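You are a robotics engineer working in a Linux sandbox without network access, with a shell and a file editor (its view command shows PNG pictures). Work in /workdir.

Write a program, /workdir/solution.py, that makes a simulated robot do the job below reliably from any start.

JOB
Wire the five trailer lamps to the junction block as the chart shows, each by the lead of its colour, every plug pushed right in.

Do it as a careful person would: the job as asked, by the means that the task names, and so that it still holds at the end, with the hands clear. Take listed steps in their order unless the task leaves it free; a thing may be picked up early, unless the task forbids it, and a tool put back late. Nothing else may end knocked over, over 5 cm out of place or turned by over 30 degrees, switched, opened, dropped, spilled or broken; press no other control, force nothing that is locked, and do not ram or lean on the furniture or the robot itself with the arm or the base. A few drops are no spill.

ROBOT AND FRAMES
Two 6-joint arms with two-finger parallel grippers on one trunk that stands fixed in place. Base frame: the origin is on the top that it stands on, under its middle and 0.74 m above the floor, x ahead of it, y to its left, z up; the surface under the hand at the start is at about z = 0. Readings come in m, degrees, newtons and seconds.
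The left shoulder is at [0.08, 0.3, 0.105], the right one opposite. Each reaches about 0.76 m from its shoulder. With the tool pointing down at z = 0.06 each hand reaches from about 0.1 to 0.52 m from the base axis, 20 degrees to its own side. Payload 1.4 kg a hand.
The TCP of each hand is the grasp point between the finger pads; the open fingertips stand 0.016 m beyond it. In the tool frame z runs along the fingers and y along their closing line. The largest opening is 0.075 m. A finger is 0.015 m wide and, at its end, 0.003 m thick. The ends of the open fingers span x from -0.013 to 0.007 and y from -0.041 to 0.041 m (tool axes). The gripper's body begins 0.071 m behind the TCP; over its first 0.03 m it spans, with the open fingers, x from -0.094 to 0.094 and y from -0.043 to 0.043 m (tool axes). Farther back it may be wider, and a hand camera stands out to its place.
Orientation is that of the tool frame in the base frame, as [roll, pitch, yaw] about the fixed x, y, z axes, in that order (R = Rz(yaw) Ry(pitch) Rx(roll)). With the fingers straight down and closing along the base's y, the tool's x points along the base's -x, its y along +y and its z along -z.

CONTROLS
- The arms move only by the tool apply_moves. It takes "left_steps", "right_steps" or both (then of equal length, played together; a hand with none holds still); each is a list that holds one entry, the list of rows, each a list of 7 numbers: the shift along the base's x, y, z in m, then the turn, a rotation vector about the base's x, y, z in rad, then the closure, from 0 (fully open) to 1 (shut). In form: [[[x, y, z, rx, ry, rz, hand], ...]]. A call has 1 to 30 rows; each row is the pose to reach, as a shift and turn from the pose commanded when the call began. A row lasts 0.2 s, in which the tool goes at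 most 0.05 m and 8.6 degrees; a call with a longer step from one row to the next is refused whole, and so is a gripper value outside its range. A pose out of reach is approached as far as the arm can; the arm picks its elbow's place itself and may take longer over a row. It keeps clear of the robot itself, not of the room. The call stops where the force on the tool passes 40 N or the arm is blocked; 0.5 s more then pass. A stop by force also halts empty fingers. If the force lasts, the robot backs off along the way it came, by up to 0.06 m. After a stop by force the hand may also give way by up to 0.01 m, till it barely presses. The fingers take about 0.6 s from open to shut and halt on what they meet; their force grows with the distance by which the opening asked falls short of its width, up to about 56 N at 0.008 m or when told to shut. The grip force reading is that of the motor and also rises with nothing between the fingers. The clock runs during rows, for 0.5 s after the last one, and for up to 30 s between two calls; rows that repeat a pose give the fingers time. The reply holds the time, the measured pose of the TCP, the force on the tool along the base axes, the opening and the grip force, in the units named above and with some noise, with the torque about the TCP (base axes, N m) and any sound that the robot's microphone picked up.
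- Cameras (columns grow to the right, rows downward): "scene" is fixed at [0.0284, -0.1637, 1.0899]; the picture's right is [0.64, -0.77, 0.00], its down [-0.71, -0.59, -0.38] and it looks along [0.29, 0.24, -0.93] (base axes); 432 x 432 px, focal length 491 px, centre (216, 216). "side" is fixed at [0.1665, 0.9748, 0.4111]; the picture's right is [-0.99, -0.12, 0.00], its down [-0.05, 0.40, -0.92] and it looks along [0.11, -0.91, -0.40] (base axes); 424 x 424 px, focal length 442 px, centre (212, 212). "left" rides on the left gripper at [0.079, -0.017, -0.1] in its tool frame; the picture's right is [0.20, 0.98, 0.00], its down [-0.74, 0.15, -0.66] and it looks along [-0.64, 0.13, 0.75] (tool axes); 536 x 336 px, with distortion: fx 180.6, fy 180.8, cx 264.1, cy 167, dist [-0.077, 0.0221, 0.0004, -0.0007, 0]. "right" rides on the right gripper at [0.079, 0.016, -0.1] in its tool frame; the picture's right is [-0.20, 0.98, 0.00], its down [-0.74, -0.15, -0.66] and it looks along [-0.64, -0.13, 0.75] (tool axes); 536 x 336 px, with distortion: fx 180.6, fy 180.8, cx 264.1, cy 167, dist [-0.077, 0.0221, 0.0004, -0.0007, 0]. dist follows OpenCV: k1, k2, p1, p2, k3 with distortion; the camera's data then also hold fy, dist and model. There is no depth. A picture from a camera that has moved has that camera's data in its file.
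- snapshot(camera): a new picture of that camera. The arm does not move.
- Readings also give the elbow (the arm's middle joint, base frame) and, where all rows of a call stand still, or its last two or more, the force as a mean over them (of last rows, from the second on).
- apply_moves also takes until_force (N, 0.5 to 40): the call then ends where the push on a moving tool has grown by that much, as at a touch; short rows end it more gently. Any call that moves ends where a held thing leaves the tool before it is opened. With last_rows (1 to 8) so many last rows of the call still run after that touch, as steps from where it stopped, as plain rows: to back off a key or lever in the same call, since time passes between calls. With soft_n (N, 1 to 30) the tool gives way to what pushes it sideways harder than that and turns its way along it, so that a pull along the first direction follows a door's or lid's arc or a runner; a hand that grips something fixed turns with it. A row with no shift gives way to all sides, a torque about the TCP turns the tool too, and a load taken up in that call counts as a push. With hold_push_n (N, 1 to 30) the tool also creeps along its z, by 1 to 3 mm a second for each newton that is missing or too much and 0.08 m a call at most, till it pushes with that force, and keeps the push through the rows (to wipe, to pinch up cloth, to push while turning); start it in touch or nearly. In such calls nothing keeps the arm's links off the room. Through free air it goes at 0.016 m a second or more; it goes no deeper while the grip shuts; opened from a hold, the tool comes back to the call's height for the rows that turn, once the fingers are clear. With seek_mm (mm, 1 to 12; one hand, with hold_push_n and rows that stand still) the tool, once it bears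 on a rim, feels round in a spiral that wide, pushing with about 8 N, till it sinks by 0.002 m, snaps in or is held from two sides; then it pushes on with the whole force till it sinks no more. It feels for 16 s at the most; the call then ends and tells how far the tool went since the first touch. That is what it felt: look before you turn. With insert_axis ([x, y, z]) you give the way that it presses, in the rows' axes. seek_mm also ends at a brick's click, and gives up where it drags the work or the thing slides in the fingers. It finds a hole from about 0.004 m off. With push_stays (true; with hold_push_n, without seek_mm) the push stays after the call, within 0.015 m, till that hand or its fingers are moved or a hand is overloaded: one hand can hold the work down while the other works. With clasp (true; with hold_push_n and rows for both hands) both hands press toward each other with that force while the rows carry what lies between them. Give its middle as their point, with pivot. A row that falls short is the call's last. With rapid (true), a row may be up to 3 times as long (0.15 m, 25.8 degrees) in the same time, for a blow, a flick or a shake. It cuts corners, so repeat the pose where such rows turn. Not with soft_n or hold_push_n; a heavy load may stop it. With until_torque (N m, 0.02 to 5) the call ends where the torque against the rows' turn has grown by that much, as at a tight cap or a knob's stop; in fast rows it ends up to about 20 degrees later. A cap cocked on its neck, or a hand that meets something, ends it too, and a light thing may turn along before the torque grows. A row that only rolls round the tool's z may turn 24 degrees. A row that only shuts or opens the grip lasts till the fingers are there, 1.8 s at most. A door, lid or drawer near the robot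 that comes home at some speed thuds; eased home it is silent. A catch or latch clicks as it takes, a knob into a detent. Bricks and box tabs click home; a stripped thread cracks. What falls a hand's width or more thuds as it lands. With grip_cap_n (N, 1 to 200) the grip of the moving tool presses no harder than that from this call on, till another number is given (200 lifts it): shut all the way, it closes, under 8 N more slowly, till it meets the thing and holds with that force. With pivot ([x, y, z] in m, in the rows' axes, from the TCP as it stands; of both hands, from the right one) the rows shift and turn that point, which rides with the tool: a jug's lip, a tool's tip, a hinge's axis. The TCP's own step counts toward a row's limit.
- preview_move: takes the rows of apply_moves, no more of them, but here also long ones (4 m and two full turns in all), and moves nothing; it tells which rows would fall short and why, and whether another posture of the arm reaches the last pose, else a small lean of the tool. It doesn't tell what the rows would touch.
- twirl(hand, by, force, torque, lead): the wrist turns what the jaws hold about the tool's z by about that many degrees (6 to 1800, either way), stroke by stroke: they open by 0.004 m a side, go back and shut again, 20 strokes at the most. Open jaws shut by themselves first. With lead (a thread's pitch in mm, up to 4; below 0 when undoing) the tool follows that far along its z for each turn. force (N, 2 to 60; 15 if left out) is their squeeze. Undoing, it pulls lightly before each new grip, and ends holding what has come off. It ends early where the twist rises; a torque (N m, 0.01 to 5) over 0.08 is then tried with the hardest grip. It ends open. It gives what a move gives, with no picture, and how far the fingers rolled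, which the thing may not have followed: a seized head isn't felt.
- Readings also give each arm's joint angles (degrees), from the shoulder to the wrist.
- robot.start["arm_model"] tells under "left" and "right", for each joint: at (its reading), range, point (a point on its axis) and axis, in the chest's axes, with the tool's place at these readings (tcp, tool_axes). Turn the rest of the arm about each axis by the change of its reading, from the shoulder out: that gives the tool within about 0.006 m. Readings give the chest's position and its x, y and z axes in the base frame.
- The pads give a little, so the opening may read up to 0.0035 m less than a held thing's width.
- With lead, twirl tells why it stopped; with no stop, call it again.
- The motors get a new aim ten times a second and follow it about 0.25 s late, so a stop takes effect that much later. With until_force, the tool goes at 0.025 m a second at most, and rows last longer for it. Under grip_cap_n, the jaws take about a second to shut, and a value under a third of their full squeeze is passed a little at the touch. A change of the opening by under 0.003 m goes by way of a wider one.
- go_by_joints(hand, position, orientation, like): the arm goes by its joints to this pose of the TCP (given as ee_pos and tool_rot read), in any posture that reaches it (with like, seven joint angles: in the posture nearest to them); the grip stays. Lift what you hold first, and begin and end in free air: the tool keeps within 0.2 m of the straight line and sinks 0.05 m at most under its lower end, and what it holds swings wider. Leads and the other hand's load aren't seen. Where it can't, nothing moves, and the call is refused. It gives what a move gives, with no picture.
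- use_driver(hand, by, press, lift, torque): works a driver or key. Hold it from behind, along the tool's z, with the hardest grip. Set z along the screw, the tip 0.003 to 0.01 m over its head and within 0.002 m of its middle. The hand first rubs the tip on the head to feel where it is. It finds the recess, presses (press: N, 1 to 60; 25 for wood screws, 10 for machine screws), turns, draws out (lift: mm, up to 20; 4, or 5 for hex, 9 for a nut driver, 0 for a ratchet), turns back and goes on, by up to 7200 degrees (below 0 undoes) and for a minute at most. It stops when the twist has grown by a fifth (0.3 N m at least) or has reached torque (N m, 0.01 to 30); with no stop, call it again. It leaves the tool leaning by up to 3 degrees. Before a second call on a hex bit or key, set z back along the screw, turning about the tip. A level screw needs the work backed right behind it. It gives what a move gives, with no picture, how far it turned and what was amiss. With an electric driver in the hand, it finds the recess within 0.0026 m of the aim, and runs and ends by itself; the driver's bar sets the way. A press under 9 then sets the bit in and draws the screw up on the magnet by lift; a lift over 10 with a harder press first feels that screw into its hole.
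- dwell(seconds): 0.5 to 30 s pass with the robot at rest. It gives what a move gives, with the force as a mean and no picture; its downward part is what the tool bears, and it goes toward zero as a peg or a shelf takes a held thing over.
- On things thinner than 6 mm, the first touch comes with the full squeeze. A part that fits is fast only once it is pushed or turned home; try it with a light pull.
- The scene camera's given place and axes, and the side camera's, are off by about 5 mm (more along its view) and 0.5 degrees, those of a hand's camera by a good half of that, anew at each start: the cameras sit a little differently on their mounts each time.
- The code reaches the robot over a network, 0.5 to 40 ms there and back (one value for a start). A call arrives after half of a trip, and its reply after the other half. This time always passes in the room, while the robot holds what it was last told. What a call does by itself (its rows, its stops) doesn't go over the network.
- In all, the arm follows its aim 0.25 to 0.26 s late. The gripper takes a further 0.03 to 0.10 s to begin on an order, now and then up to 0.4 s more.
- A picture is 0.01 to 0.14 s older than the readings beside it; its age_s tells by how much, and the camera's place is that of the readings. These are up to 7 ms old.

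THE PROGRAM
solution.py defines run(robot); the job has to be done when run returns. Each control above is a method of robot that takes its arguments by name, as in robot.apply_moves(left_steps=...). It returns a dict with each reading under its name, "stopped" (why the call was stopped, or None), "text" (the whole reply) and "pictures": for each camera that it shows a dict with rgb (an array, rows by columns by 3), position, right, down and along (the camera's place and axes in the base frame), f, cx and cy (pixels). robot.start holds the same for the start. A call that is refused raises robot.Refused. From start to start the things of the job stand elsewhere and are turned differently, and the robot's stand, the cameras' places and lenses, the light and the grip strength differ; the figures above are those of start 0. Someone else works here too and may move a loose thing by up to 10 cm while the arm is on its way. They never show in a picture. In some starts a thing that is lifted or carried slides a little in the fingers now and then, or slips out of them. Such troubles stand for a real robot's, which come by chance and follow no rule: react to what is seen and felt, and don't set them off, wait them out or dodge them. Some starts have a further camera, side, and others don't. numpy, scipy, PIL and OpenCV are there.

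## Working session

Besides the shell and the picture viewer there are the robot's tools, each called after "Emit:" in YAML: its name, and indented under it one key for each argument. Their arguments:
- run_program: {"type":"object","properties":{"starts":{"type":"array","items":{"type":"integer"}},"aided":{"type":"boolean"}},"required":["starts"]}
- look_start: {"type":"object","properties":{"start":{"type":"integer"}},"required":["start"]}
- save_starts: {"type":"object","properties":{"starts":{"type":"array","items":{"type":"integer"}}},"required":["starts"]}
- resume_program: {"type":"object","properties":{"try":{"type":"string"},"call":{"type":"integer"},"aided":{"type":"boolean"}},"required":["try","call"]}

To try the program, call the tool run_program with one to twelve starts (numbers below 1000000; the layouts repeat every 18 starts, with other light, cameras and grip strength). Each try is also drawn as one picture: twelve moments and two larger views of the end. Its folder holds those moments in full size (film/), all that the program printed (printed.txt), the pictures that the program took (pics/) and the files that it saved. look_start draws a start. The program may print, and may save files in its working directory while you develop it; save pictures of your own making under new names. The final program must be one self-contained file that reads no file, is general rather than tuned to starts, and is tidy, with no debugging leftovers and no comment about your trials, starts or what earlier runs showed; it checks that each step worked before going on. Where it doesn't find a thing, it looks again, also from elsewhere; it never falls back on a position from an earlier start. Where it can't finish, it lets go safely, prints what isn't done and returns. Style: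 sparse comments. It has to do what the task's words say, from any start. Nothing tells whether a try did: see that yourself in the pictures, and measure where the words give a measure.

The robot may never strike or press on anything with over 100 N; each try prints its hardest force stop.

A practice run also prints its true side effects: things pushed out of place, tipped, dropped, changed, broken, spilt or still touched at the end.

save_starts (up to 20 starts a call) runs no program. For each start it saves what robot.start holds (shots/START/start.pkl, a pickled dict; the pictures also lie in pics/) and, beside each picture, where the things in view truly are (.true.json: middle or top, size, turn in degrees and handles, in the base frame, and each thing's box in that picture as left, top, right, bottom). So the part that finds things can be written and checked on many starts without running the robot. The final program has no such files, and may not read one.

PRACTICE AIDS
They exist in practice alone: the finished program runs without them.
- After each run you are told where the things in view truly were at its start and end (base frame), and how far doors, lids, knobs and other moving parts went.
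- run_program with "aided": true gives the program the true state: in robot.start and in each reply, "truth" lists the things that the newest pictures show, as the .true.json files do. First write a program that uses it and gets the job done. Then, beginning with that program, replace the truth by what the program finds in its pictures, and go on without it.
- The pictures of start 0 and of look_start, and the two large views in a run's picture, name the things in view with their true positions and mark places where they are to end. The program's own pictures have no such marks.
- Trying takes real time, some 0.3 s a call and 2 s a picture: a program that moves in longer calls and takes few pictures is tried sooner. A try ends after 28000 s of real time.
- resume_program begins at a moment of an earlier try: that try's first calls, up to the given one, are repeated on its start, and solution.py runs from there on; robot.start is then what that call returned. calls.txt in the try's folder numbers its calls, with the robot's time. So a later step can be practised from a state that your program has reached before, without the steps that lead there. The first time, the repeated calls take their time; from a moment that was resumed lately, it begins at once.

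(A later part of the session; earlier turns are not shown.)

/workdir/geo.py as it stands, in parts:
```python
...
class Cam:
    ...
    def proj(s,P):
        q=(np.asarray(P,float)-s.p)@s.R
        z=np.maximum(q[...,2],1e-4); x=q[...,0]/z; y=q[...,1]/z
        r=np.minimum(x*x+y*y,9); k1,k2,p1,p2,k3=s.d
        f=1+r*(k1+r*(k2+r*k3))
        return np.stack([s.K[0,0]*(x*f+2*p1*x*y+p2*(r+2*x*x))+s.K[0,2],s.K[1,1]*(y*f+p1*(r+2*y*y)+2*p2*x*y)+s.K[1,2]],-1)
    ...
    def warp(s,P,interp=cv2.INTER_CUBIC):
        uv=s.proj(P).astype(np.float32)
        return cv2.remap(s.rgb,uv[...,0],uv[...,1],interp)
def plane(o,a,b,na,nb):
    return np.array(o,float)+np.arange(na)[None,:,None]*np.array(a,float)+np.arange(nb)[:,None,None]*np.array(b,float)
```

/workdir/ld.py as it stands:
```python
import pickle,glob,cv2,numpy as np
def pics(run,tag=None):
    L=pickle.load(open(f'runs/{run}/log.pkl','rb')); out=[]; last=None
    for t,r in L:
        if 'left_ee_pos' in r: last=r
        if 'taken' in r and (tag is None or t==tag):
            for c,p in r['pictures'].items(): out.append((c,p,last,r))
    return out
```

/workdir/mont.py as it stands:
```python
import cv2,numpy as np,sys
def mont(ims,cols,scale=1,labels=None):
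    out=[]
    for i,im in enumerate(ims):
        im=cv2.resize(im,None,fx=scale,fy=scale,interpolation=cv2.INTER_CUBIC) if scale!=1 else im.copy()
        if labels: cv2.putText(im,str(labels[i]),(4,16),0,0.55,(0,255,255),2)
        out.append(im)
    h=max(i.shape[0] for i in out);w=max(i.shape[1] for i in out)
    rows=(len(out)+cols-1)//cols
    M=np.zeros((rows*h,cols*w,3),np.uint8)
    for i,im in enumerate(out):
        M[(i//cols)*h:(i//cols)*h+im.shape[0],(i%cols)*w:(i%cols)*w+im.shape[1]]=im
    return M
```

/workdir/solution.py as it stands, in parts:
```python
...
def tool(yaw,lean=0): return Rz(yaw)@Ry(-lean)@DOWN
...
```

```bash
cd /workdir
export OPENBLAS_NUM_THREADS=1; python3 -c "
from mont import *
from ld import *
ims=[]
o=pics('003_start1','board')
ims.append(o[0][1]['rgb'][5:85,190:320,::-1]); ims.append(o[13][1]['rgb'][50:130,235:365,::-1])
for i in (12,17,22): ims.append(cv2.imread(f'runs/002_start0/pics/{i:03d}_left.png')[100:180,195:325])
o=pics('003_start1','fingers'); ims.append(o[3][1]['rgb'][100:180,195:325,::-1])
A=mont(ims,3,5)
# chroma scatter
out=[]
for st,k in ((0,8),(1,18),(4,6),(6,16),(13,8),(8,18)):
    im=pics(f'003_start{st}','board')[k][1]['rgb'][:150].reshape(-1,3).astype(float)
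    u=np.log(im[:,0]/im[:,1]); v=np.log((im[:,2]+1)/im[:,1])
    S=np.zeros((400,325,3),np.uint8)
    S[np.clip(150-v*170,0,399).astype(int),np.clip(170+u*150,0,324).astype(int)]=im[:,::-1]
    cv2.line(S,(170,0),(170,400),(90,90,90));cv2.line(S,(0,150),(325,150),(90,90,90))
    out.append(S)
cv2.imwrite('v/a.png',np.vstack([A,mont(out,6)]))
"
```

```text
(no output)
```

View /workdir/v/a.png

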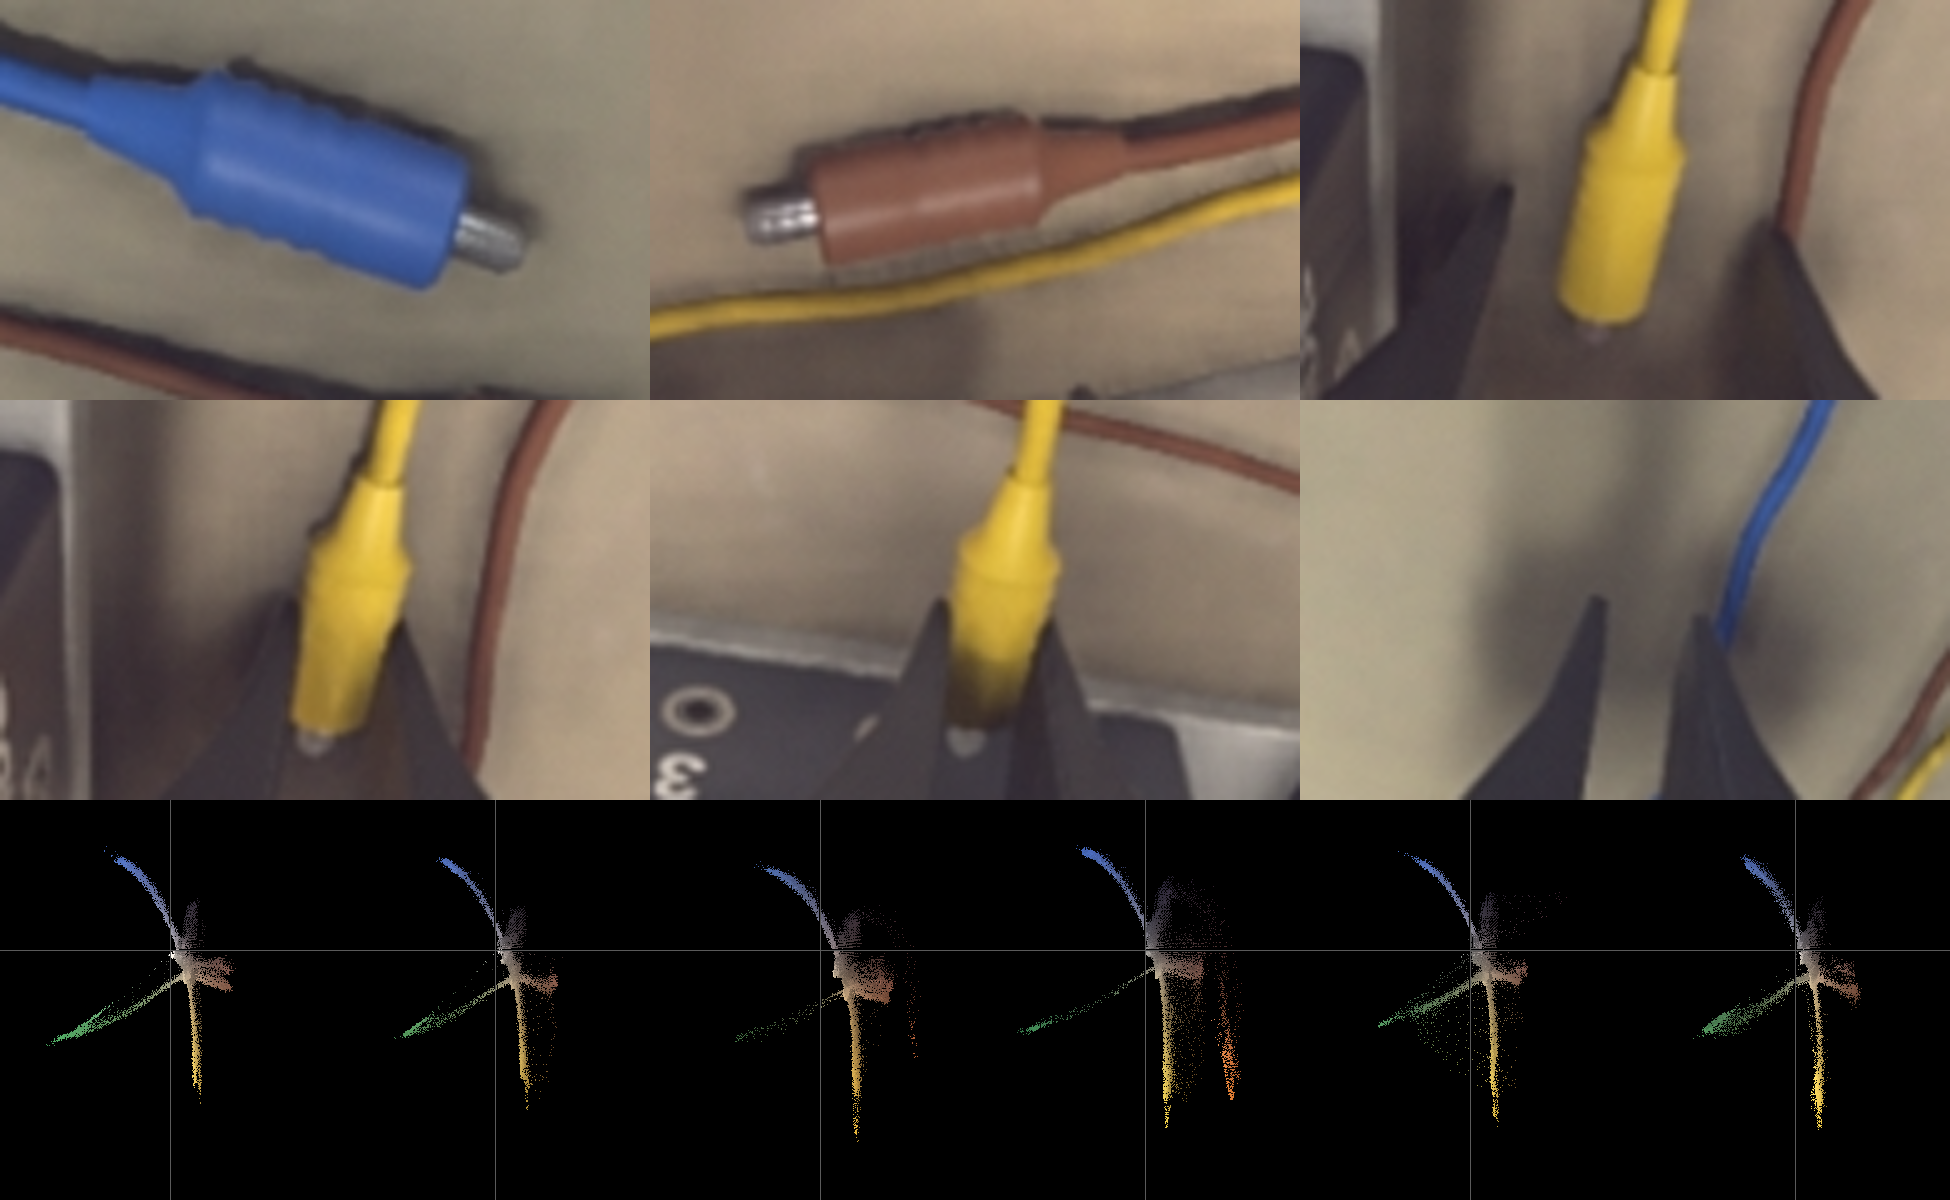

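```bash
cd /workdir && export OPENBLAS_NUM_THREADS=1; cat > col1.py <<'E'
from mont import *
from ld import *
from geo import *
import json
np.set_printoptions(precision=2,suppress=True,linewidth=200)
out=[]
P=[(pics(f'003_start{st}','board')[k][1]) for st,k in ((0,8),(1,18),(4,6),(6,16),(13,8),(8,18))]
P+=[pics('003_start1','other')[0][1],pics('003_start4','other')[0][1]]
P+=[pickle.load(open(f'shots/{i}/start.pkl','rb'))['pictures']['scene'] for i in (10,13,15,16)]
for p in P:
    c=Cam(p); G=plane([0.12,-0.42,0],[0.001,0,0],[0,0.001,0],290,840); uv=c.proj(G)
    ok=(uv[...,0]>0)&(uv[...,1]>0)&(uv[...,0]<c.rgb.shape[1]-1)&(uv[...,1]<c.rgb.shape[0]-1)&((G-c.p)@c.R[:,2]>0.02)
    im=c.warp(G,cv2.INTER_NEAREST)[ok].astype(float)+1
    u=np.log(im[:,0]/im[:,1]); v=np.log((im[:,2])/im[:,1])
    tan=(u>0.02)&(u<0.3)&(v<-0.08)&(v>-0.45)&(im[:,1]>90); t=np.median(im[tan],0)
    x=im/t; u=np.log(x[:,0]/x[:,1]); v=np.log(x[:,2]/x[:,1]); l=x[:,1]
    print(t,end=' ')
    for nm,m in dict(ye=(v<-0.6)&(u<0.2),br=(u>0.24)&(u<0.45)&(abs(v)<0.3),gr=(u<-0.5)&(v<0),bl=(v>0.6),wh=(v>0.1)&(l>1.2)).items():
        print(nm,np.median(x[m],0) if m.sum()>20 else None,end=' ')
    print()
    for w in (u,v):
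        S=np.zeros((260,240,3),np.uint8)
        S[np.clip(130-w*140,0,259).astype(int),np.clip(l*140,0,239).astype(int)]=np.clip(im[:,::-1]*1.4,0,255)
        cv2.line(S,(140,0),(140,400),(90,90,90));cv2.line(S,(0,130),(325,130),(90,90,90)); out.append(S)
cv2.imwrite('v/a.png',mont(out,8))
E
python3 col1.py
```

```text
[199. 177. 151.] ye [0.97 0.9  0.48] br [0.65 0.5  0.47] gr [0.45 0.92 0.66] bl [0.43 0.63 1.19] wh None 
[172. 151. 126.] ye [1.03 0.94 0.49] br [0.75 0.58 0.56] gr [0.52 0.99 0.74] bl [0.46 0.68 1.31] wh [1.18 1.29 1.53] 
[180. 150. 117.] ye [1.23 1.16 0.54] br [0.68 0.52 0.51] gr [0.39 0.75 0.58] bl [0.43 0.65 1.25] wh [1.14 1.24 1.38] 
[176. 160. 141.] ye [1.2  1.14 0.54] br [0.6  0.46 0.45] gr [0.38 0.84 0.59] bl [0.41 0.64 1.25] wh None 
[184. 166. 141.] ye [1.26 1.19 0.63] br [0.66 0.51 0.52] gr None bl [0.46 0.67 1.29] wh None 
[180. 159. 132.] ye [1.35 1.31 0.65] br [0.67 0.5  0.47] gr [0.43 0.81 0.62] bl [0.43 0.63 1.2 ] wh [1.29 1.42 1.69] 
[174. 153. 128.] ye [0.7  0.61 0.31] br [0.53 0.4  0.43] gr [0.43 0.83 0.6 ] bl [0.3  0.44 0.87] wh [1.32 1.41 1.59] 
[167. 146. 120.] ye [0.9  0.84 0.43] br [0.54 0.4  0.42] gr [0.37 0.75 0.57] bl [0.3  0.45 0.85] wh [1.41 1.55 1.72] 
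[179. 156. 129.] ye [1.22 1.16 0.58] br [0.53 0.41 0.35] gr [0.45 0.84 0.67] bl [0.47 0.67 1.28] wh [1.22 1.35 1.6 ] 
[190. 159. 128.] ye [0.66 0.56 0.23] br [0.55 0.4  0.35] gr None bl [0.43 0.6  1.16] wh [1.35 1.55 1.84] 
[153. 131. 107.] ye [0.88 0.79 0.39] br [0.5  0.37 0.34] gr [0.46 0.81 0.62] bl [0.35 0.48 0.91] wh [1.35 1.49 1.75] 
[171. 151. 123.] ye [1.15 1.08 0.54] br [0.55 0.42 0.37] gr [0.49 0.91 0.71] bl [0.49 0.74 1.43] wh [1.36 1.51 1.8 ] 
```

View /workdir/v/a.png

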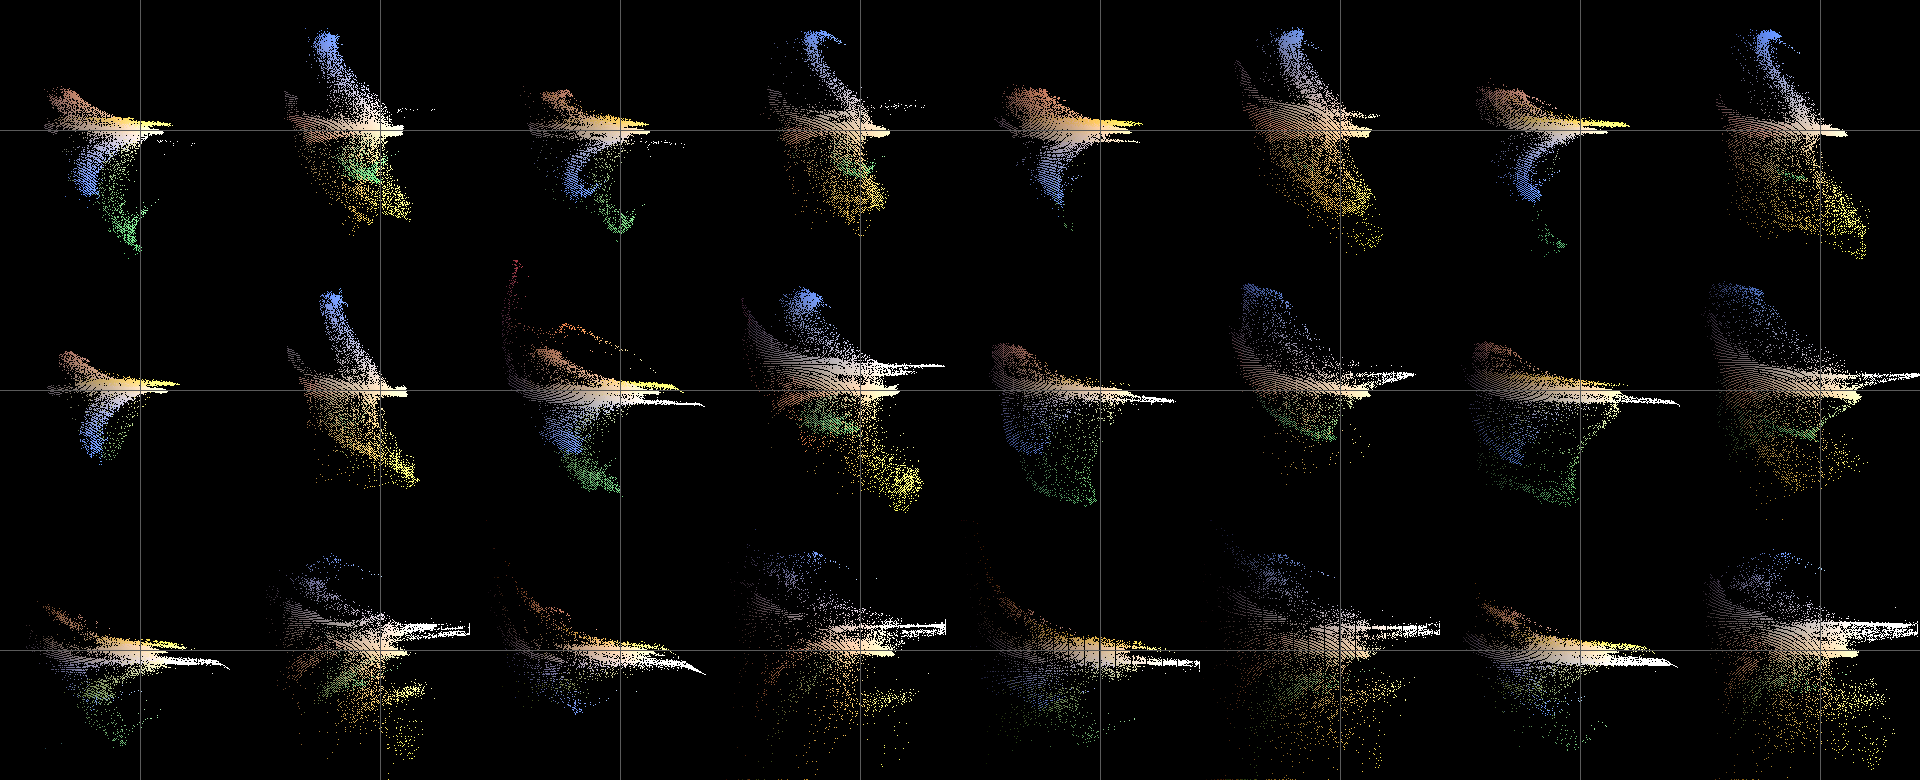

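```bash
mkdir -p /workdir/src && cd /workdir && cat > src/a_base.py <<'E'
import itertools

import cv2
import numpy as np
from scipy import ndimage
from scipy.spatial.transform import Rotation

HANDS = ("left", "right")
COLOURS = ("yellow", "white", "brown", "green", "blue")
X, Y, Z = np.eye(3)
DOWN = np.diag([-1.0, 1.0, -1.0])

# Plug, measured along its axis from the barrel's front face.
PIN, BARREL, BOOT = 0.009, 0.027, 0.039
RADIUS = 0.0065

# Sockets along the board, from the middle of the junction block; all lie in one upright plane.
SOCKETS = {
    "left tail": 0.3126, "left side": 0.1855,
    "1": 0.08, "2": 0.04, "3": 0.0, "4": -0.04, "5": -0.08,
    "plate": -0.1853, "right side": -0.3055, "right tail": -0.4320,
}
SOCKET_Z = 0.030


def unit(v):
    v = np.asarray(v, float)
    return v / (np.linalg.norm(v, axis=-1, keepdims=True) + 1e-12)


def turn(vec):
    return Rotation.from_rotvec(vec).as_matrix()


def turn_of(mat):
    return Rotation.from_matrix(mat).as_rotvec()


def about(axis, degrees):
    return turn(axis * np.radians(degrees))


def heading(v):
    return float(np.degrees(np.arctan2(v[1], v[0])))


def toward(degrees):
    return np.array([np.cos(np.radians(degrees)), np.sin(np.radians(degrees)), 0.0])


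def wrap(degrees):
    return (degrees + 180) % 360 - 180


def ramp(v, low, high):
    return np.clip((v - low) / (high - low), 0, 1)


def attitude(yaw, lean, roll=0.0):
    """Tool axes: the camera looks toward yaw, the fingers lean that way and roll about it."""
    return about(Z, yaw) @ about(X, roll) @ about(Y, -lean) @ DOWN


def grid(origin, across, down, columns, rows):
    return (np.asarray(origin, float) + np.arange(columns)[None, :, None] * np.asarray(across)
            + np.arange(rows)[:, None, None] * np.asarray(down))


def solve(residual, x, steps, rounds=6, soft=2.0):
    """Gauss-Newton; residual(x) gives the measured terms (robustly weighted) and the prior terms."""
    x = np.array(x, float)
    for _ in range(rounds):
        data, prior = residual(x)
        r = np.r_[data, prior]
        jac = np.stack([(np.concatenate(residual(x + d)) - r) / d.sum() for d in np.diag(steps)], 1)
        w = np.r_[1 / (1 + (data / soft) ** 2), np.ones(len(prior))]
        x -= np.linalg.solve(jac.T @ (jac * w[:, None]), jac.T @ (w * r))
    return x
E
cat > src/b_view.py <<'E'


class View:
    """A picture with its camera."""

    def __init__(self, picture):
        self.rgb = np.asarray(picture["rgb"], np.float32)
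        self.p = np.array(picture["position"], float)
        u, _, vt = np.linalg.svd(np.array([picture[k] for k in ("right", "down", "along")], float).T)
        self.R = u @ vt
        self.K = np.array([[picture["f"], 0, picture["cx"] - 0.5],
                           [0, picture.get("fy", picture["f"]), picture["cy"] - 0.5], [0, 0, 1.0]])
        self.dist = np.array(picture.get("dist", np.zeros(5)), float)
        self.own = np.zeros(self.rgb.shape[:2], np.float32)
        self.tone = self.rgb / self.table_colour()
        self._masks = None

    def project(self, points, p=None, R=None):
        q = (np.asarray(points, float) - (self.p if p is None else p)) @ (self.R if R is None else R)
        depth = np.maximum(q[..., 2], 1e-4)
        x, y = q[..., 0] / depth, q[..., 1] / depth
        r = np.minimum(x * x + y * y, 6)
        k1, k2, p1, p2, k3 = self.dist
        f = 1 + r * (k1 + r * (k2 + r * k3))
        u = x * f + 2 * p1 * x * y + p2 * (r + 2 * x * x)
        v = y * f + p1 * (r + 2 * y * y) + 2 * p2 * x * y
        return np.stack([self.K[0, 0] * u + self.K[0, 2], self.K[1, 1] * v + self.K[1, 2]], -1)

    def rays(self, uv):
        flat = cv2.undistortPointsIter(np.asarray(uv, float).reshape(-1, 1, 2), self.K, self.dist,
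                                       None, None, (3, 30, 1e-8))[:, 0]
        return unit(np.c_[flat, np.ones(len(flat))] @ self.R.T)

    def inside(self, uv, margin=1):
        rows, columns = self.own.shape
        return ((uv[..., 0] >= margin) & (uv[..., 0] < columns - margin)
                & (uv[..., 1] >= margin) & (uv[..., 1] < rows - margin))

    def visible(self, uv):
        return self.inside(uv) & (self.sample(self.own, uv) < 0.3)

    @staticmethod
    def sample(image, uv, mode=cv2.INTER_LINEAR):
        uv = np.clip(uv, -10, 2000).astype(np.float32)
        if uv.ndim == 2:
            return cv2.remap(image, uv[None, :, 0], uv[None, :, 1], mode)[0]
        return cv2.remap(image, uv[..., 0], uv[..., 1], mode)

    def table_colour(self):
        uv = self.project(grid([0.0, -0.55, 0], 0.005 * X, 0.005 * Y, 90, 220))
        pixels = self.sample(self.rgb, uv)[self.inside(uv)] + 1
        for some in (pixels, self.rgb[::3, ::3].reshape(-1, 3) + 1):
            red, blue = np.log(some[:, 0] / some[:, 1]), np.log(some[:, 2] / some[:, 1])
            tan = (red > 0.02) & (red < 0.3) & (blue < -0.08) & (blue > -0.45) & (some[:, 1] > 90)
            if tan.sum() > 100:
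                return np.median(some[tan], 0)
        return np.median(some, 0)

    def mask(self, colour):
        """How much each pixel looks like that colour, from 0 to 1."""
        if self._masks is None:
            tone = cv2.GaussianBlur(self.tone, (0, 0), 0.6)
            light = np.maximum(tone[..., 1], 0.2)
            red = tone[..., 0] - tone[..., 1]
            blue = tone[..., 2] - tone[..., 1] - 0.1 * ramp(light, 1.0, 0.3)
            r, b = red / light, blue / light
            self._masks = {
                "yellow": ramp(b, -0.14, -0.34) * ramp(r, 0.3, 0.2) * ramp(r, -0.16, -0.06),
                "green": ramp(r, -0.1, -0.3) * ramp(b, 0.08, -0.02),
                "blue": ramp(b, 0.26, 0.5) * ramp(r, -0.04, -0.14),
                "brown": ramp(r, 0.11, 0.23) * ramp(r, 0.65, 0.5) * ramp(b, -0.42, -0.3) * ramp(b, 0.16, 0.06),
                "white": (ramp(blue, 0.04, 0.11) * ramp(b, 0.36, 0.27) * ramp(light, 0.55, 0.85)
                          * ramp(np.abs(r + 0.05), 0.2, 0.14)),
                "red": ramp(r, 0.9, 1.3) * ramp(b, -0.1, 0.05) * ramp(red, 0.25, 0.4),
                "orange": ramp(r, 0.3, 0.45) * ramp(b, -0.2, -0.35) * ramp(red, 0.25, 0.35),
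            }
        return self._masks[colour].astype(np.float32)
E
cat > dv.py <<'E'
import os,glob
os.environ['OPENBLAS_NUM_THREADS']='1'
def source(): return ''.join(open(f).read() for f in sorted(glob.glob('/workdir/src/[a-y]_*.py')))
exec(compile(source(),'core','exec'))
from mont import mont
from ld import pics
import pickle,json
np.set_printoptions(precision=2,suppress=True,linewidth=200)
BGR=dict(yellow=(0,255,255),white=(255,255,255),brown=(40,90,200),green=(0,220,0),blue=(255,90,0),red=(200,0,200),orange=(0,140,255))
def seg(v):
    return np.clip(sum(v.mask(c)[...,None]*np.array(BGR[c]) for c in BGR),0,255).astype(np.uint8)
def bgr(v): return np.clip(v.rgb[:,:,::-1],0,255).astype(np.uint8).copy()
E
python3 -c "
from dv import *
P=[pics('003_start4','board')[6][1],pics('003_start8','board')[18][1],pics('003_start4','other')[0][1]]
V=[View(p) for p in P]
A=mont([bgr(v)[:230] for v in V]+[seg(v)[:230] for v in V],3,1.2)
V=[View(pickle.load(open(f'shots/{i}/start.pkl','rb'))['pictures']['scene']) for i in (10,13,15,6)]
B=cv2.resize(mont([seg(v) for v in V],4),(A.shape[1],A.shape[1]//4))
cv2.imwrite('v/a.png',np.vstack([A,B]))
"
```

```text
(no output)
```

View /workdir/v/a.png

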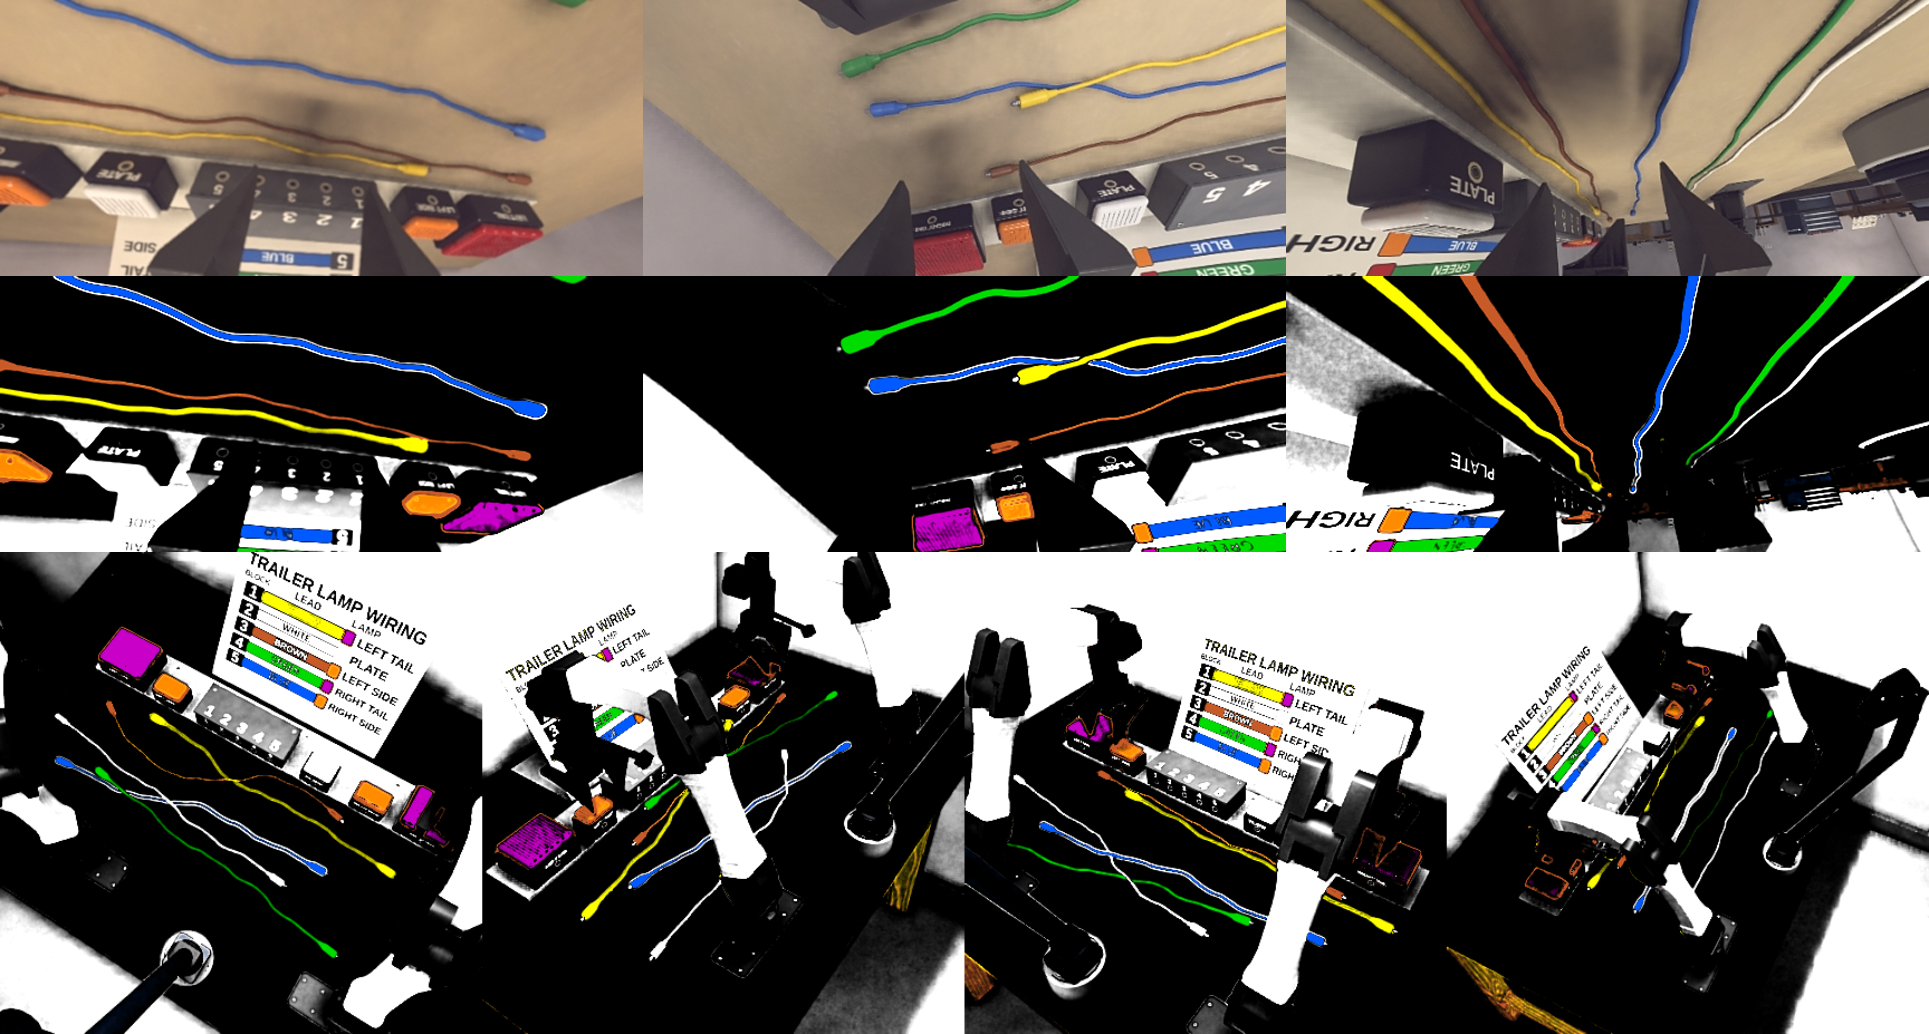

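```bash
cd /workdir
python3 - <<'E'
import re
s=open('src/b_view.py').read()
s=s.replace('''        return self._masks[colour].astype(np.float32)''','''            self._masks["white"] *= 1 - ramp(ndimage.maximum_filter(b, 5), 0.36, 0.46) * ramp(light, 1.2, 1.0)
        return self._masks[colour].astype(np.float32)

    def hide_gripper(self, tcp, tool, width):
        for side in (-1, 1):
            rings = [[(x, side * (width / 2 + y), z) for x in (front, 0.007) for y in (0, thick)]
                     for z, front, thick in FINGER]
            for part in [a + b for a, b in zip(rings, rings[1:])] + [PALM]:
                uv = self.project(tcp + np.array(part) @ tool.T)
                cv2.fillConvexPoly(self.own, cv2.convexHull(np.round(uv).astype(np.int32)), 1.0)
        self.own = cv2.dilate(self.own, np.ones((5, 5), np.uint8))''')
open('src/b_view.py','w').write(s)
s=open('src/a_base.py').read()
s=s.replace('''SOCKET_Z = 0.030
''','''SOCKET_Z = 0.030
# Housings: socket at the middle, width, depth, height, colour of the lens.
HOUSINGS = (
    ("left tail", 0.120, 0.100, 0.072, "red"), ("left side", 0.076, 0.050, 0.072, "orange"),
    ("3", 0.222, 0.085, 0.060, None), ("plate", 0.072, 0.055, 0.072, None),
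    ("right side", 0.076, 0.050, 0.072, "orange"), ("right tail", 0.120, 0.100, 0.072, "red"),
)

# A finger in the tool frame: z, x of its flared edge, thickness.
FINGER = ((0.016, -0.004, 0.003), (0.0, -0.017, 0.007), (-0.02, -0.036, 0.013),
          (-0.035, -0.060, 0.022), (-0.047, -0.094, 0.034), (-0.062, -0.094, 0.038))
PALM = list(itertools.product((-0.085, 0.012), (-0.05, 0.05), (-0.062, -0.1)))
''')
open('src/a_base.py','w').write(s)
E
cat > src/c_board.py <<'E'


def peak(score):
    """Sub-pixel row and column of the highest inner value, or None if it lies on the border."""
    i, j = np.unravel_index(np.argmax(score), score.shape)
    if not (0 < i < score.shape[0] - 1 and 0 < j < score.shape[1] - 1):
        return None
    top = 2 * score[i, j] + 1e-9
    return (i + 0.5 * (score[i + 1, j] - score[i - 1, j]) / (top - score[i + 1, j] - score[i - 1, j]),
            j + 0.5 * (score[i, j + 1] - score[i, j - 1]) / (top - score[i, j + 1] - score[i, j - 1]))


class Board:
    """The row of lamps and the block: x runs into the sockets, y to the left."""

    PIXEL = 0.0005
    RING = np.exp(-((np.hypot(*np.mgrid[-18:19, -18:19]) * PIXEL - 0.0056) / 0.0014) ** 2).astype(np.float32)

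    def __init__(self, origin, yaw):
        self.origin, self.yaw = np.array(origin, float), yaw
        self.labels = {}

    @property
    def R(self):
        return about(Z, self.yaw)

    def world(self, local):
        return self.origin + np.asarray(local, float) @ self.R.T

    def local(self, points):
        return (np.asarray(points, float) - self.origin) @ self.R

    def socket(self, name):
        return self.world([0, SOCKETS[name], SOCKET_Z])

    @classmethod
    def from_lenses(cls, views):
        """Coarse place from the red and orange lenses, or None."""
        step, best = 0.004, (0, None)
        for yaw in range(-12, 13, 2):
            points = grid([0.2, -0.8, 0.069], step * Y, step * X, 400, 130) @ about(Z, yaw).T
            total = 0
            for colour in ("red", "orange"):
                seen = sum(v.sample(v.mask(colour), v.project(points)) for v in views)
                seen = np.minimum(seen, 1.5).astype(np.float32)
                for name, width, depth, _, lens in HOUSINGS:
                    if lens == colour:
                        mean = cv2.blur(seen, (round((width - 0.008) / step), round((depth - 0.008) / step)))
                        total = total + np.roll(mean, (-round(depth / 2 / step), -round(SOCKETS[name] / step)), (0, 1))
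            at = np.unravel_index(np.argmax(total), total.shape)
            if total[at] - 0.01 * abs(yaw) > best[0]:
                best = (total[at] - 0.01 * abs(yaw), cls(points[at] * [1, 1, 0], yaw))
        return best[1] if best[0] > 1.2 else None

    def face(self, view, y, z, columns, rows, pose=()):
        """The front plane round (y, z) as a flat grey picture, and which of it can be seen."""
        corner = [0, y + (columns - 1) / 2 * self.PIXEL, z + (rows - 1) / 2 * self.PIXEL]
        uv = view.project(self.world(grid(corner, -self.PIXEL * Y, -self.PIXEL * Z, columns, rows)), *pose)
        return view.sample(view.grey, uv, cv2.INTER_CUBIC), view.visible(uv)

    def match(self, view, pose, y, z, patch, reach=6):
        """Pixel at which a patch of the front plane shows, or None."""
        rows, columns = patch.shape
        image, seen = self.face(view, y, z, columns + 2 * reach, rows + 2 * reach, pose)
        if seen[reach:-reach, reach:-reach].mean() < 0.7:
            return None
        score = cv2.matchTemplate(image, patch, cv2.TM_CCOEFF_NORMED)
        at = peak(score)
        if at is None or score.max() < (0.62 if patch is self.RING else 0.8):
            return None
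        point = self.world([0, y - (at[1] - reach) * self.PIXEL, z - (at[0] - reach) * self.PIXEL])
        return view.project(point, *pose)

    def candidates(self, view):
        """Pixels that look like a socket's ring or a known label: {feature: (place, pixels, evidence)}."""
        image, seen = self.face(view, -0.06, SOCKET_Z, 1800, 200)
        found = {}
        for key, (y, z, patch) in [("ring", (0, 0, self.RING))] + list(self.labels.items()):
            middle = round((0.39 - y) / self.PIXEL)
            low, high = (0, 1800) if key == "ring" else (max(middle - 90, 0), min(middle + 90, 1800))
            if seen[:, low:high].mean() < 0.1:
                continue
            score = cv2.matchTemplate(image[:, low:high], patch, cv2.TM_CCOEFF_NORMED)
            floor = 0.55 if key == "ring" else 0.75
            i, j = np.nonzero((score == ndimage.maximum_filter(score, 13)) & (score > floor))
            rows, columns = i + patch.shape[0] // 2, j + low + patch.shape[1] // 2
            keep = seen[rows, columns]
            if not keep.any():
                continue
            local = np.c_[0 * rows, -0.06 + (899.5 - columns) * self.PIXEL, SOCKET_Z + (99.5 - rows) * self.PIXEL]
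            hits = view.project(self.world(local[keep])), score[i, j][keep] - floor
            if key == "ring":
                found.update({name: (self.socket(name), hits[0], 2 + 16 * hits[1]) for name in SOCKETS})
            else:
                found[key] = (self.world([0, y, z]), hits[0], 1 + 12 * hits[1])
        return found

    def locate(self, view, pivot, spread=(0.035, 0.008), skip=()):
        """Corrects the view's camera pose against the board. Gives the features used, if any."""
        sigma = np.repeat(spread, 3)
        p0, R0 = view.p.copy(), view.R.copy()

        def pose(x):
            tilt = turn(x[:3] * sigma[:3])
            return pivot + tilt @ (p0 - pivot) + x[3:] * sigma[3:], tilt @ R0

        found = {k: v for k, v in self.candidates(view).items() if k not in skip}
        if not found:
            return []
        places = np.array([v[0] for v in found.values()])
        base = view.project(places)
        jac = np.stack([(view.project(places, *pose(d)) - base) / 0.1 for d in 0.1 * np.eye(6)], -1)
        pairs = [(n, uv - base[n], gain) for n, v in enumerate(found.values()) for uv, gain in zip(*v[1:])]
        owner, shift, gain = (np.array(column) for column in zip(*pairs))
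        x = self.associate(jac[owner], shift, gain, owner)
        if x is None:
            return []
        features = {name: (SOCKETS[name], SOCKET_Z, self.RING) for name in SOCKETS if name not in skip}
        features.update(self.labels)
        for reach in (9, 5):
            hits = {k: self.match(view, pose(x), *v, reach) for k, v in features.items()}
            keys = [k for k in hits if hits[k] is not None]
            if not keys:
                return []
            places = np.array([self.world([0, *features[k][:2]]) for k in keys])
            pixels = np.array([hits[k] for k in keys])
            x = solve(lambda x: ((view.project(places, *pose(x)) - pixels).ravel() / 0.3, x), x, [0.01] * 6, 4)
        view.p, view.R = pose(x)
        return [k for k, miss in zip(keys, np.linalg.norm(view.project(places) - pixels, axis=1)) if miss < 1.0]

    @staticmethod
    def associate(jac, shift, gain, owner):
        """The pose change that best explains the candidates, grown greedily from each likely one."""
        def fits(x, cov):
            spread = jac @ cov @ jac.transpose(0, 2, 1) + 1.5 ** 2 * np.eye(2)
            miss = shift - jac @ x
            inverse = np.linalg.inv(spread)
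            return np.einsum("ni,nij,nj->n", miss, inverse, miss), miss, inverse

        first = fits(np.zeros(6), np.eye(6))[0]
        best = (0, None)
        for seed in np.argsort(first / 2 - gain)[:25]:
            x, cov, total, n = np.zeros(6), np.eye(6), 0, seed
            free = np.ones(len(owner), bool)
            cost, miss, inverse = fits(x, cov)
            while free[n] and cost[n] < 14:
                total += gain[n] - cost[n] / 2
                kalman = cov @ jac[n].T @ inverse[n]
                x, cov = x + kalman @ miss[n], cov - kalman @ jac[n] @ cov
                free &= owner != owner[n]
                cost, miss, inverse = fits(x, cov)
                n = np.argmax(np.where(free & (cost < 14), gain - cost / 2, -99))
                if gain[n] < cost[n] / 2:
                    break
            if total > best[0]:
                best = (total, x)
        return best[1]

    def learn_labels(self, view, rings, sharpest):
        """Keeps the print over these rings as patches, to steer by once plugs hide the rings."""
        for name in rings:
            for offset in (0.0,) if name.isdigit() else (-0.02, 0.0, 0.02):
                y, z = SOCKETS[name] + offset, SOCKET_Z + (0.018 if name.isdigit() else 0.014)
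                ray = self.world([0, y, z]) - view.p
                sharpness = (ray @ self.R[:, 0]) / (ray @ ray)
                image, seen = self.face(view, y, z, 41, 35 if name.isdigit() else 27)
                if seen.all() and image.std() > 0.05 and sharpness > sharpest.get((name, offset), 2.0):
                    sharpest[name, offset] = sharpness
                    self.labels[name, offset] = (y, z, image)
E
sed -i 's/        self._masks = None$/        self.grey = self.tone.mean(2).astype(np.float32)\n        self._masks = None/' src/b_view.py
cat >> dv.py <<'E'
def rpy(a): return Rotation.from_euler('xyz',a,degrees=True).as_matrix()
def hview(h,p,L):
    v=View(p); v.tcp=np.array(L[h+'_ee_pos']); v.tool=rpy(L[h+'_tool_rot']); v.hide_gripper(v.tcp,v.tool,L[h+'_width']); return v
E
cat > t1.py <<'E'
from dv import *
import time
for i in range(18):
    s=pickle.load(open(f'shots/{i}/start.pkl','rb')); t=time.time()
    b=Board.from_lenses([View(p) for p in s['pictures'].values()]); b2=Board.from_lenses([View(p) for c,p in s['pictures'].items() if c!='side'])
    print(i,b and (b.origin[:2]*1e3,b.yaw),b2 and (b2.origin[:2]*1e3,b2.yaw),'%.1f'%(time.time()-t))
BP={0:(0.435,0.160),1:(0.435,0.102),4:(0.387,0.1),6:(0.433,0.001),8:(0.33,0.044),13:(0.433,0.1)}
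ims=[];crops=[]
for st in (1,4):
    b=Board([*BP[st],0],0); sh={}
    P=pics(f'003_start{st}','board')
    for rnd in (0,1):
      for k,(h,p,L,r) in enumerate(P):
        v=hview(h,p,L); t=time.time(); p0=v.p.copy()
        f=b.locate(v,v.tcp); rings=[x for x in f if isinstance(x,str)]
        if rnd==0 and len(rings)>=3: b.learn_labels(v,rings,sh)
        if rnd: print(st,k,len(rings),len(f)-len(rings),(v.p-p0)*1e3,'%.2f'%(time.time()-t),end=' | ')
        if rnd and k in(0,13):
            for T in r['truth']:
                if 'plug' in T['name'] and np.linalg.norm(T['centre']-v.p)<0.15:
                    c=np.array(T['centre']); c[2]=0.0065
                    crops.append(np.clip(v.sample(v.rgb,v.project(grid(c+[0.02,0.04,0],-0.0002*Y,-0.0002*X,400,200)),cv2.INTER_CUBIC),0,255)[:,:,::-1].astype(np.uint8))
        if rnd and k in (4,15): im=bgr(v); im[v.own>0.5]=im[v.own>0.5]//2+np.uint8([0,60,0]); ims.append(im)
    print(len(b.labels))
for c in crops:
    for x in range(0,400,25): cv2.line(c,(x,0),(x,12),(0,0,255))
cv2.imwrite('v/a.png',np.vstack([mont(crops[:8],4),cv2.resize(mont(ims[:3],3),(1600,336))]))
E
python3 t1.py
```

```text
0 (array([432., 152.]), 0) (array([432., 148.]), 0) 1.6
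1 (array([428.,  96.]), 0) (array([424., 104.]), 0) 1.2
2 (array([420., 100.]), 0) (array([424.,  96.]), 0) 1.2
3 (array([432., 100.]), 0) (array([436., 108.]), 0) 1.2
4 (array([384.,  96.]), 0) (array([384., 100.]), 0) 1.2
5 (array([424.44,   5.19]), -2) (array([424.58,   9.19]), -2) 1.2
6 (array([428.,   4.]), 0) (array([428.,   4.]), 0) 1.1
7 (array([424., 108.]), 0) (array([424., 108.]), 0) 1.0
8 (array([332.,  48.]), 0) (array([336.,  52.]), 0) 1.0
9 (array([428., 156.]), 0) (array([432., 152.]), 0) 1.0
10 (array([436., 144.]), 0) (array([436., 144.]), 0) 1.1
11 (array([428.,  52.]), 0) (array([432.,  48.]), 0) 1.1
12 (array([424., 108.]), 0) (array([428., 108.]), 0) 1.1
13 (array([428.,  96.]), 0) (array([436.,  96.]), 0) 1.2
14 (array([420.,  56.]), 0) (array([424.,  52.]), 0) 1.2
15 (array([428., 104.]), 0) (array([428., 100.]), 0) 1.2
16 (array([372.,   0.]), 0) (array([380.,   0.]), 0) 1.2
17 (array([432.16,  -3.08]), -2) (array([432.16,  -3.08]), -2) 1.2
1 0 2 6 [2.01 0.58 0.67] 0.23 | 1 1 1 1 [ 4.54 -0.18 -2.04] 0.14 | 1 2 6 9 [ 2.7  -3.41  0.65] 0.24 | 1 3 6 7 [ 3.41 -3.65 -2.03] 0.29 | 1 4 6 10 [ 2.43 -5.56 -1.77] 0.34 | 1 5 7 8 [ 2.01 -5.32 -2.47] 0.39 | 1 6 7 12 [ 1.93 -5.89 -3.25] 0.39 | 1 7 5 7 [ 3.48 -2.47 -3.57] 0.26 | 1 8 5 7 [ 3.97 -1.89 -3.37] 0.29 | 1 9 2 7 [-1.02 14.55  0.81] 0.30 | 1 10 1 3 [ 9.78 -2.14 -3.78] 0.21 | 1 11 1 2 [ 5.97 -6.53 -3.8 ] 0.24 | 1 12 1 4 [ 6.15 -3.93 -3.2 ] 0.18 | 1 13 3 7 [ 7.99 -5.29 -3.16] 0.23 | 1 14 4 7 [ 7.87 -6.9  -3.87] 0.25 | 1 15 6 9 [ 9.44 -7.92 -2.53] 0.28 | 1 16 7 9 [ 8.88 -5.45 -2.05] 0.30 | 1 17 3 8 [11.04 -3.53 -1.11] 0.20 | 1 18 3 7 [ 8.46 -2.05 -2.97] 0.22 | 1 19 6 3 [ 5.76 -1.42 -5.03] 0.24 | 20
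4 0 2 6 [-0.04 -1.98 -4.18] 0.21 | 4 1 0 0 [0. 0. 0.] 0.13 | 4 2 6 8 [  0.09   2.67 -13.84] 0.28 | 4 3 4 7 [ 1.67  4.98 -6.32] 0.21 | 4 4 6 10 [ 4.05  7.51 -8.78] 0.29 | 4 5 6 8 [ 5.96  8.26 -8.83] 0.32 | 4 6 6 9 [ 3.07  4.28 -7.34] 0.36 | 4 7 5 7 [1.3  0.87 0.69] 0.28 | 4 8 5 7 [-0.72 -1.71 -0.09] 0.26 | 4 9 2 6 [-0.27  5.87 -1.8 ] 0.31 | 4 10 2 3 [-0.43 -5.74 -0.14] 0.20 | 4 11 2 5 [ 1.49 -6.59  0.36] 0.22 | 4 12 1 6 [ 0.2  -3.48 -1.46] 0.20 | 4 13 4 7 [ 1.45 -3.79  0.2 ] 0.24 | 4 14 6 10 [ 1.19 -2.94  0.4 ] 0.32 | 4 15 5 9 [ 2.04 -3.4  -2.71] 0.29 | 4 16 7 11 [ 1.91 -0.71  0.11] 0.35 | 4 17 3 7 [ 2.11 -4.06 -0.03] 0.30 | 4 18 4 6 [ 5.1  -2.71  3.81] 0.30 | 4 19 5 8 [ 3.95 -5.92 -1.53] 0.37 | 20
```

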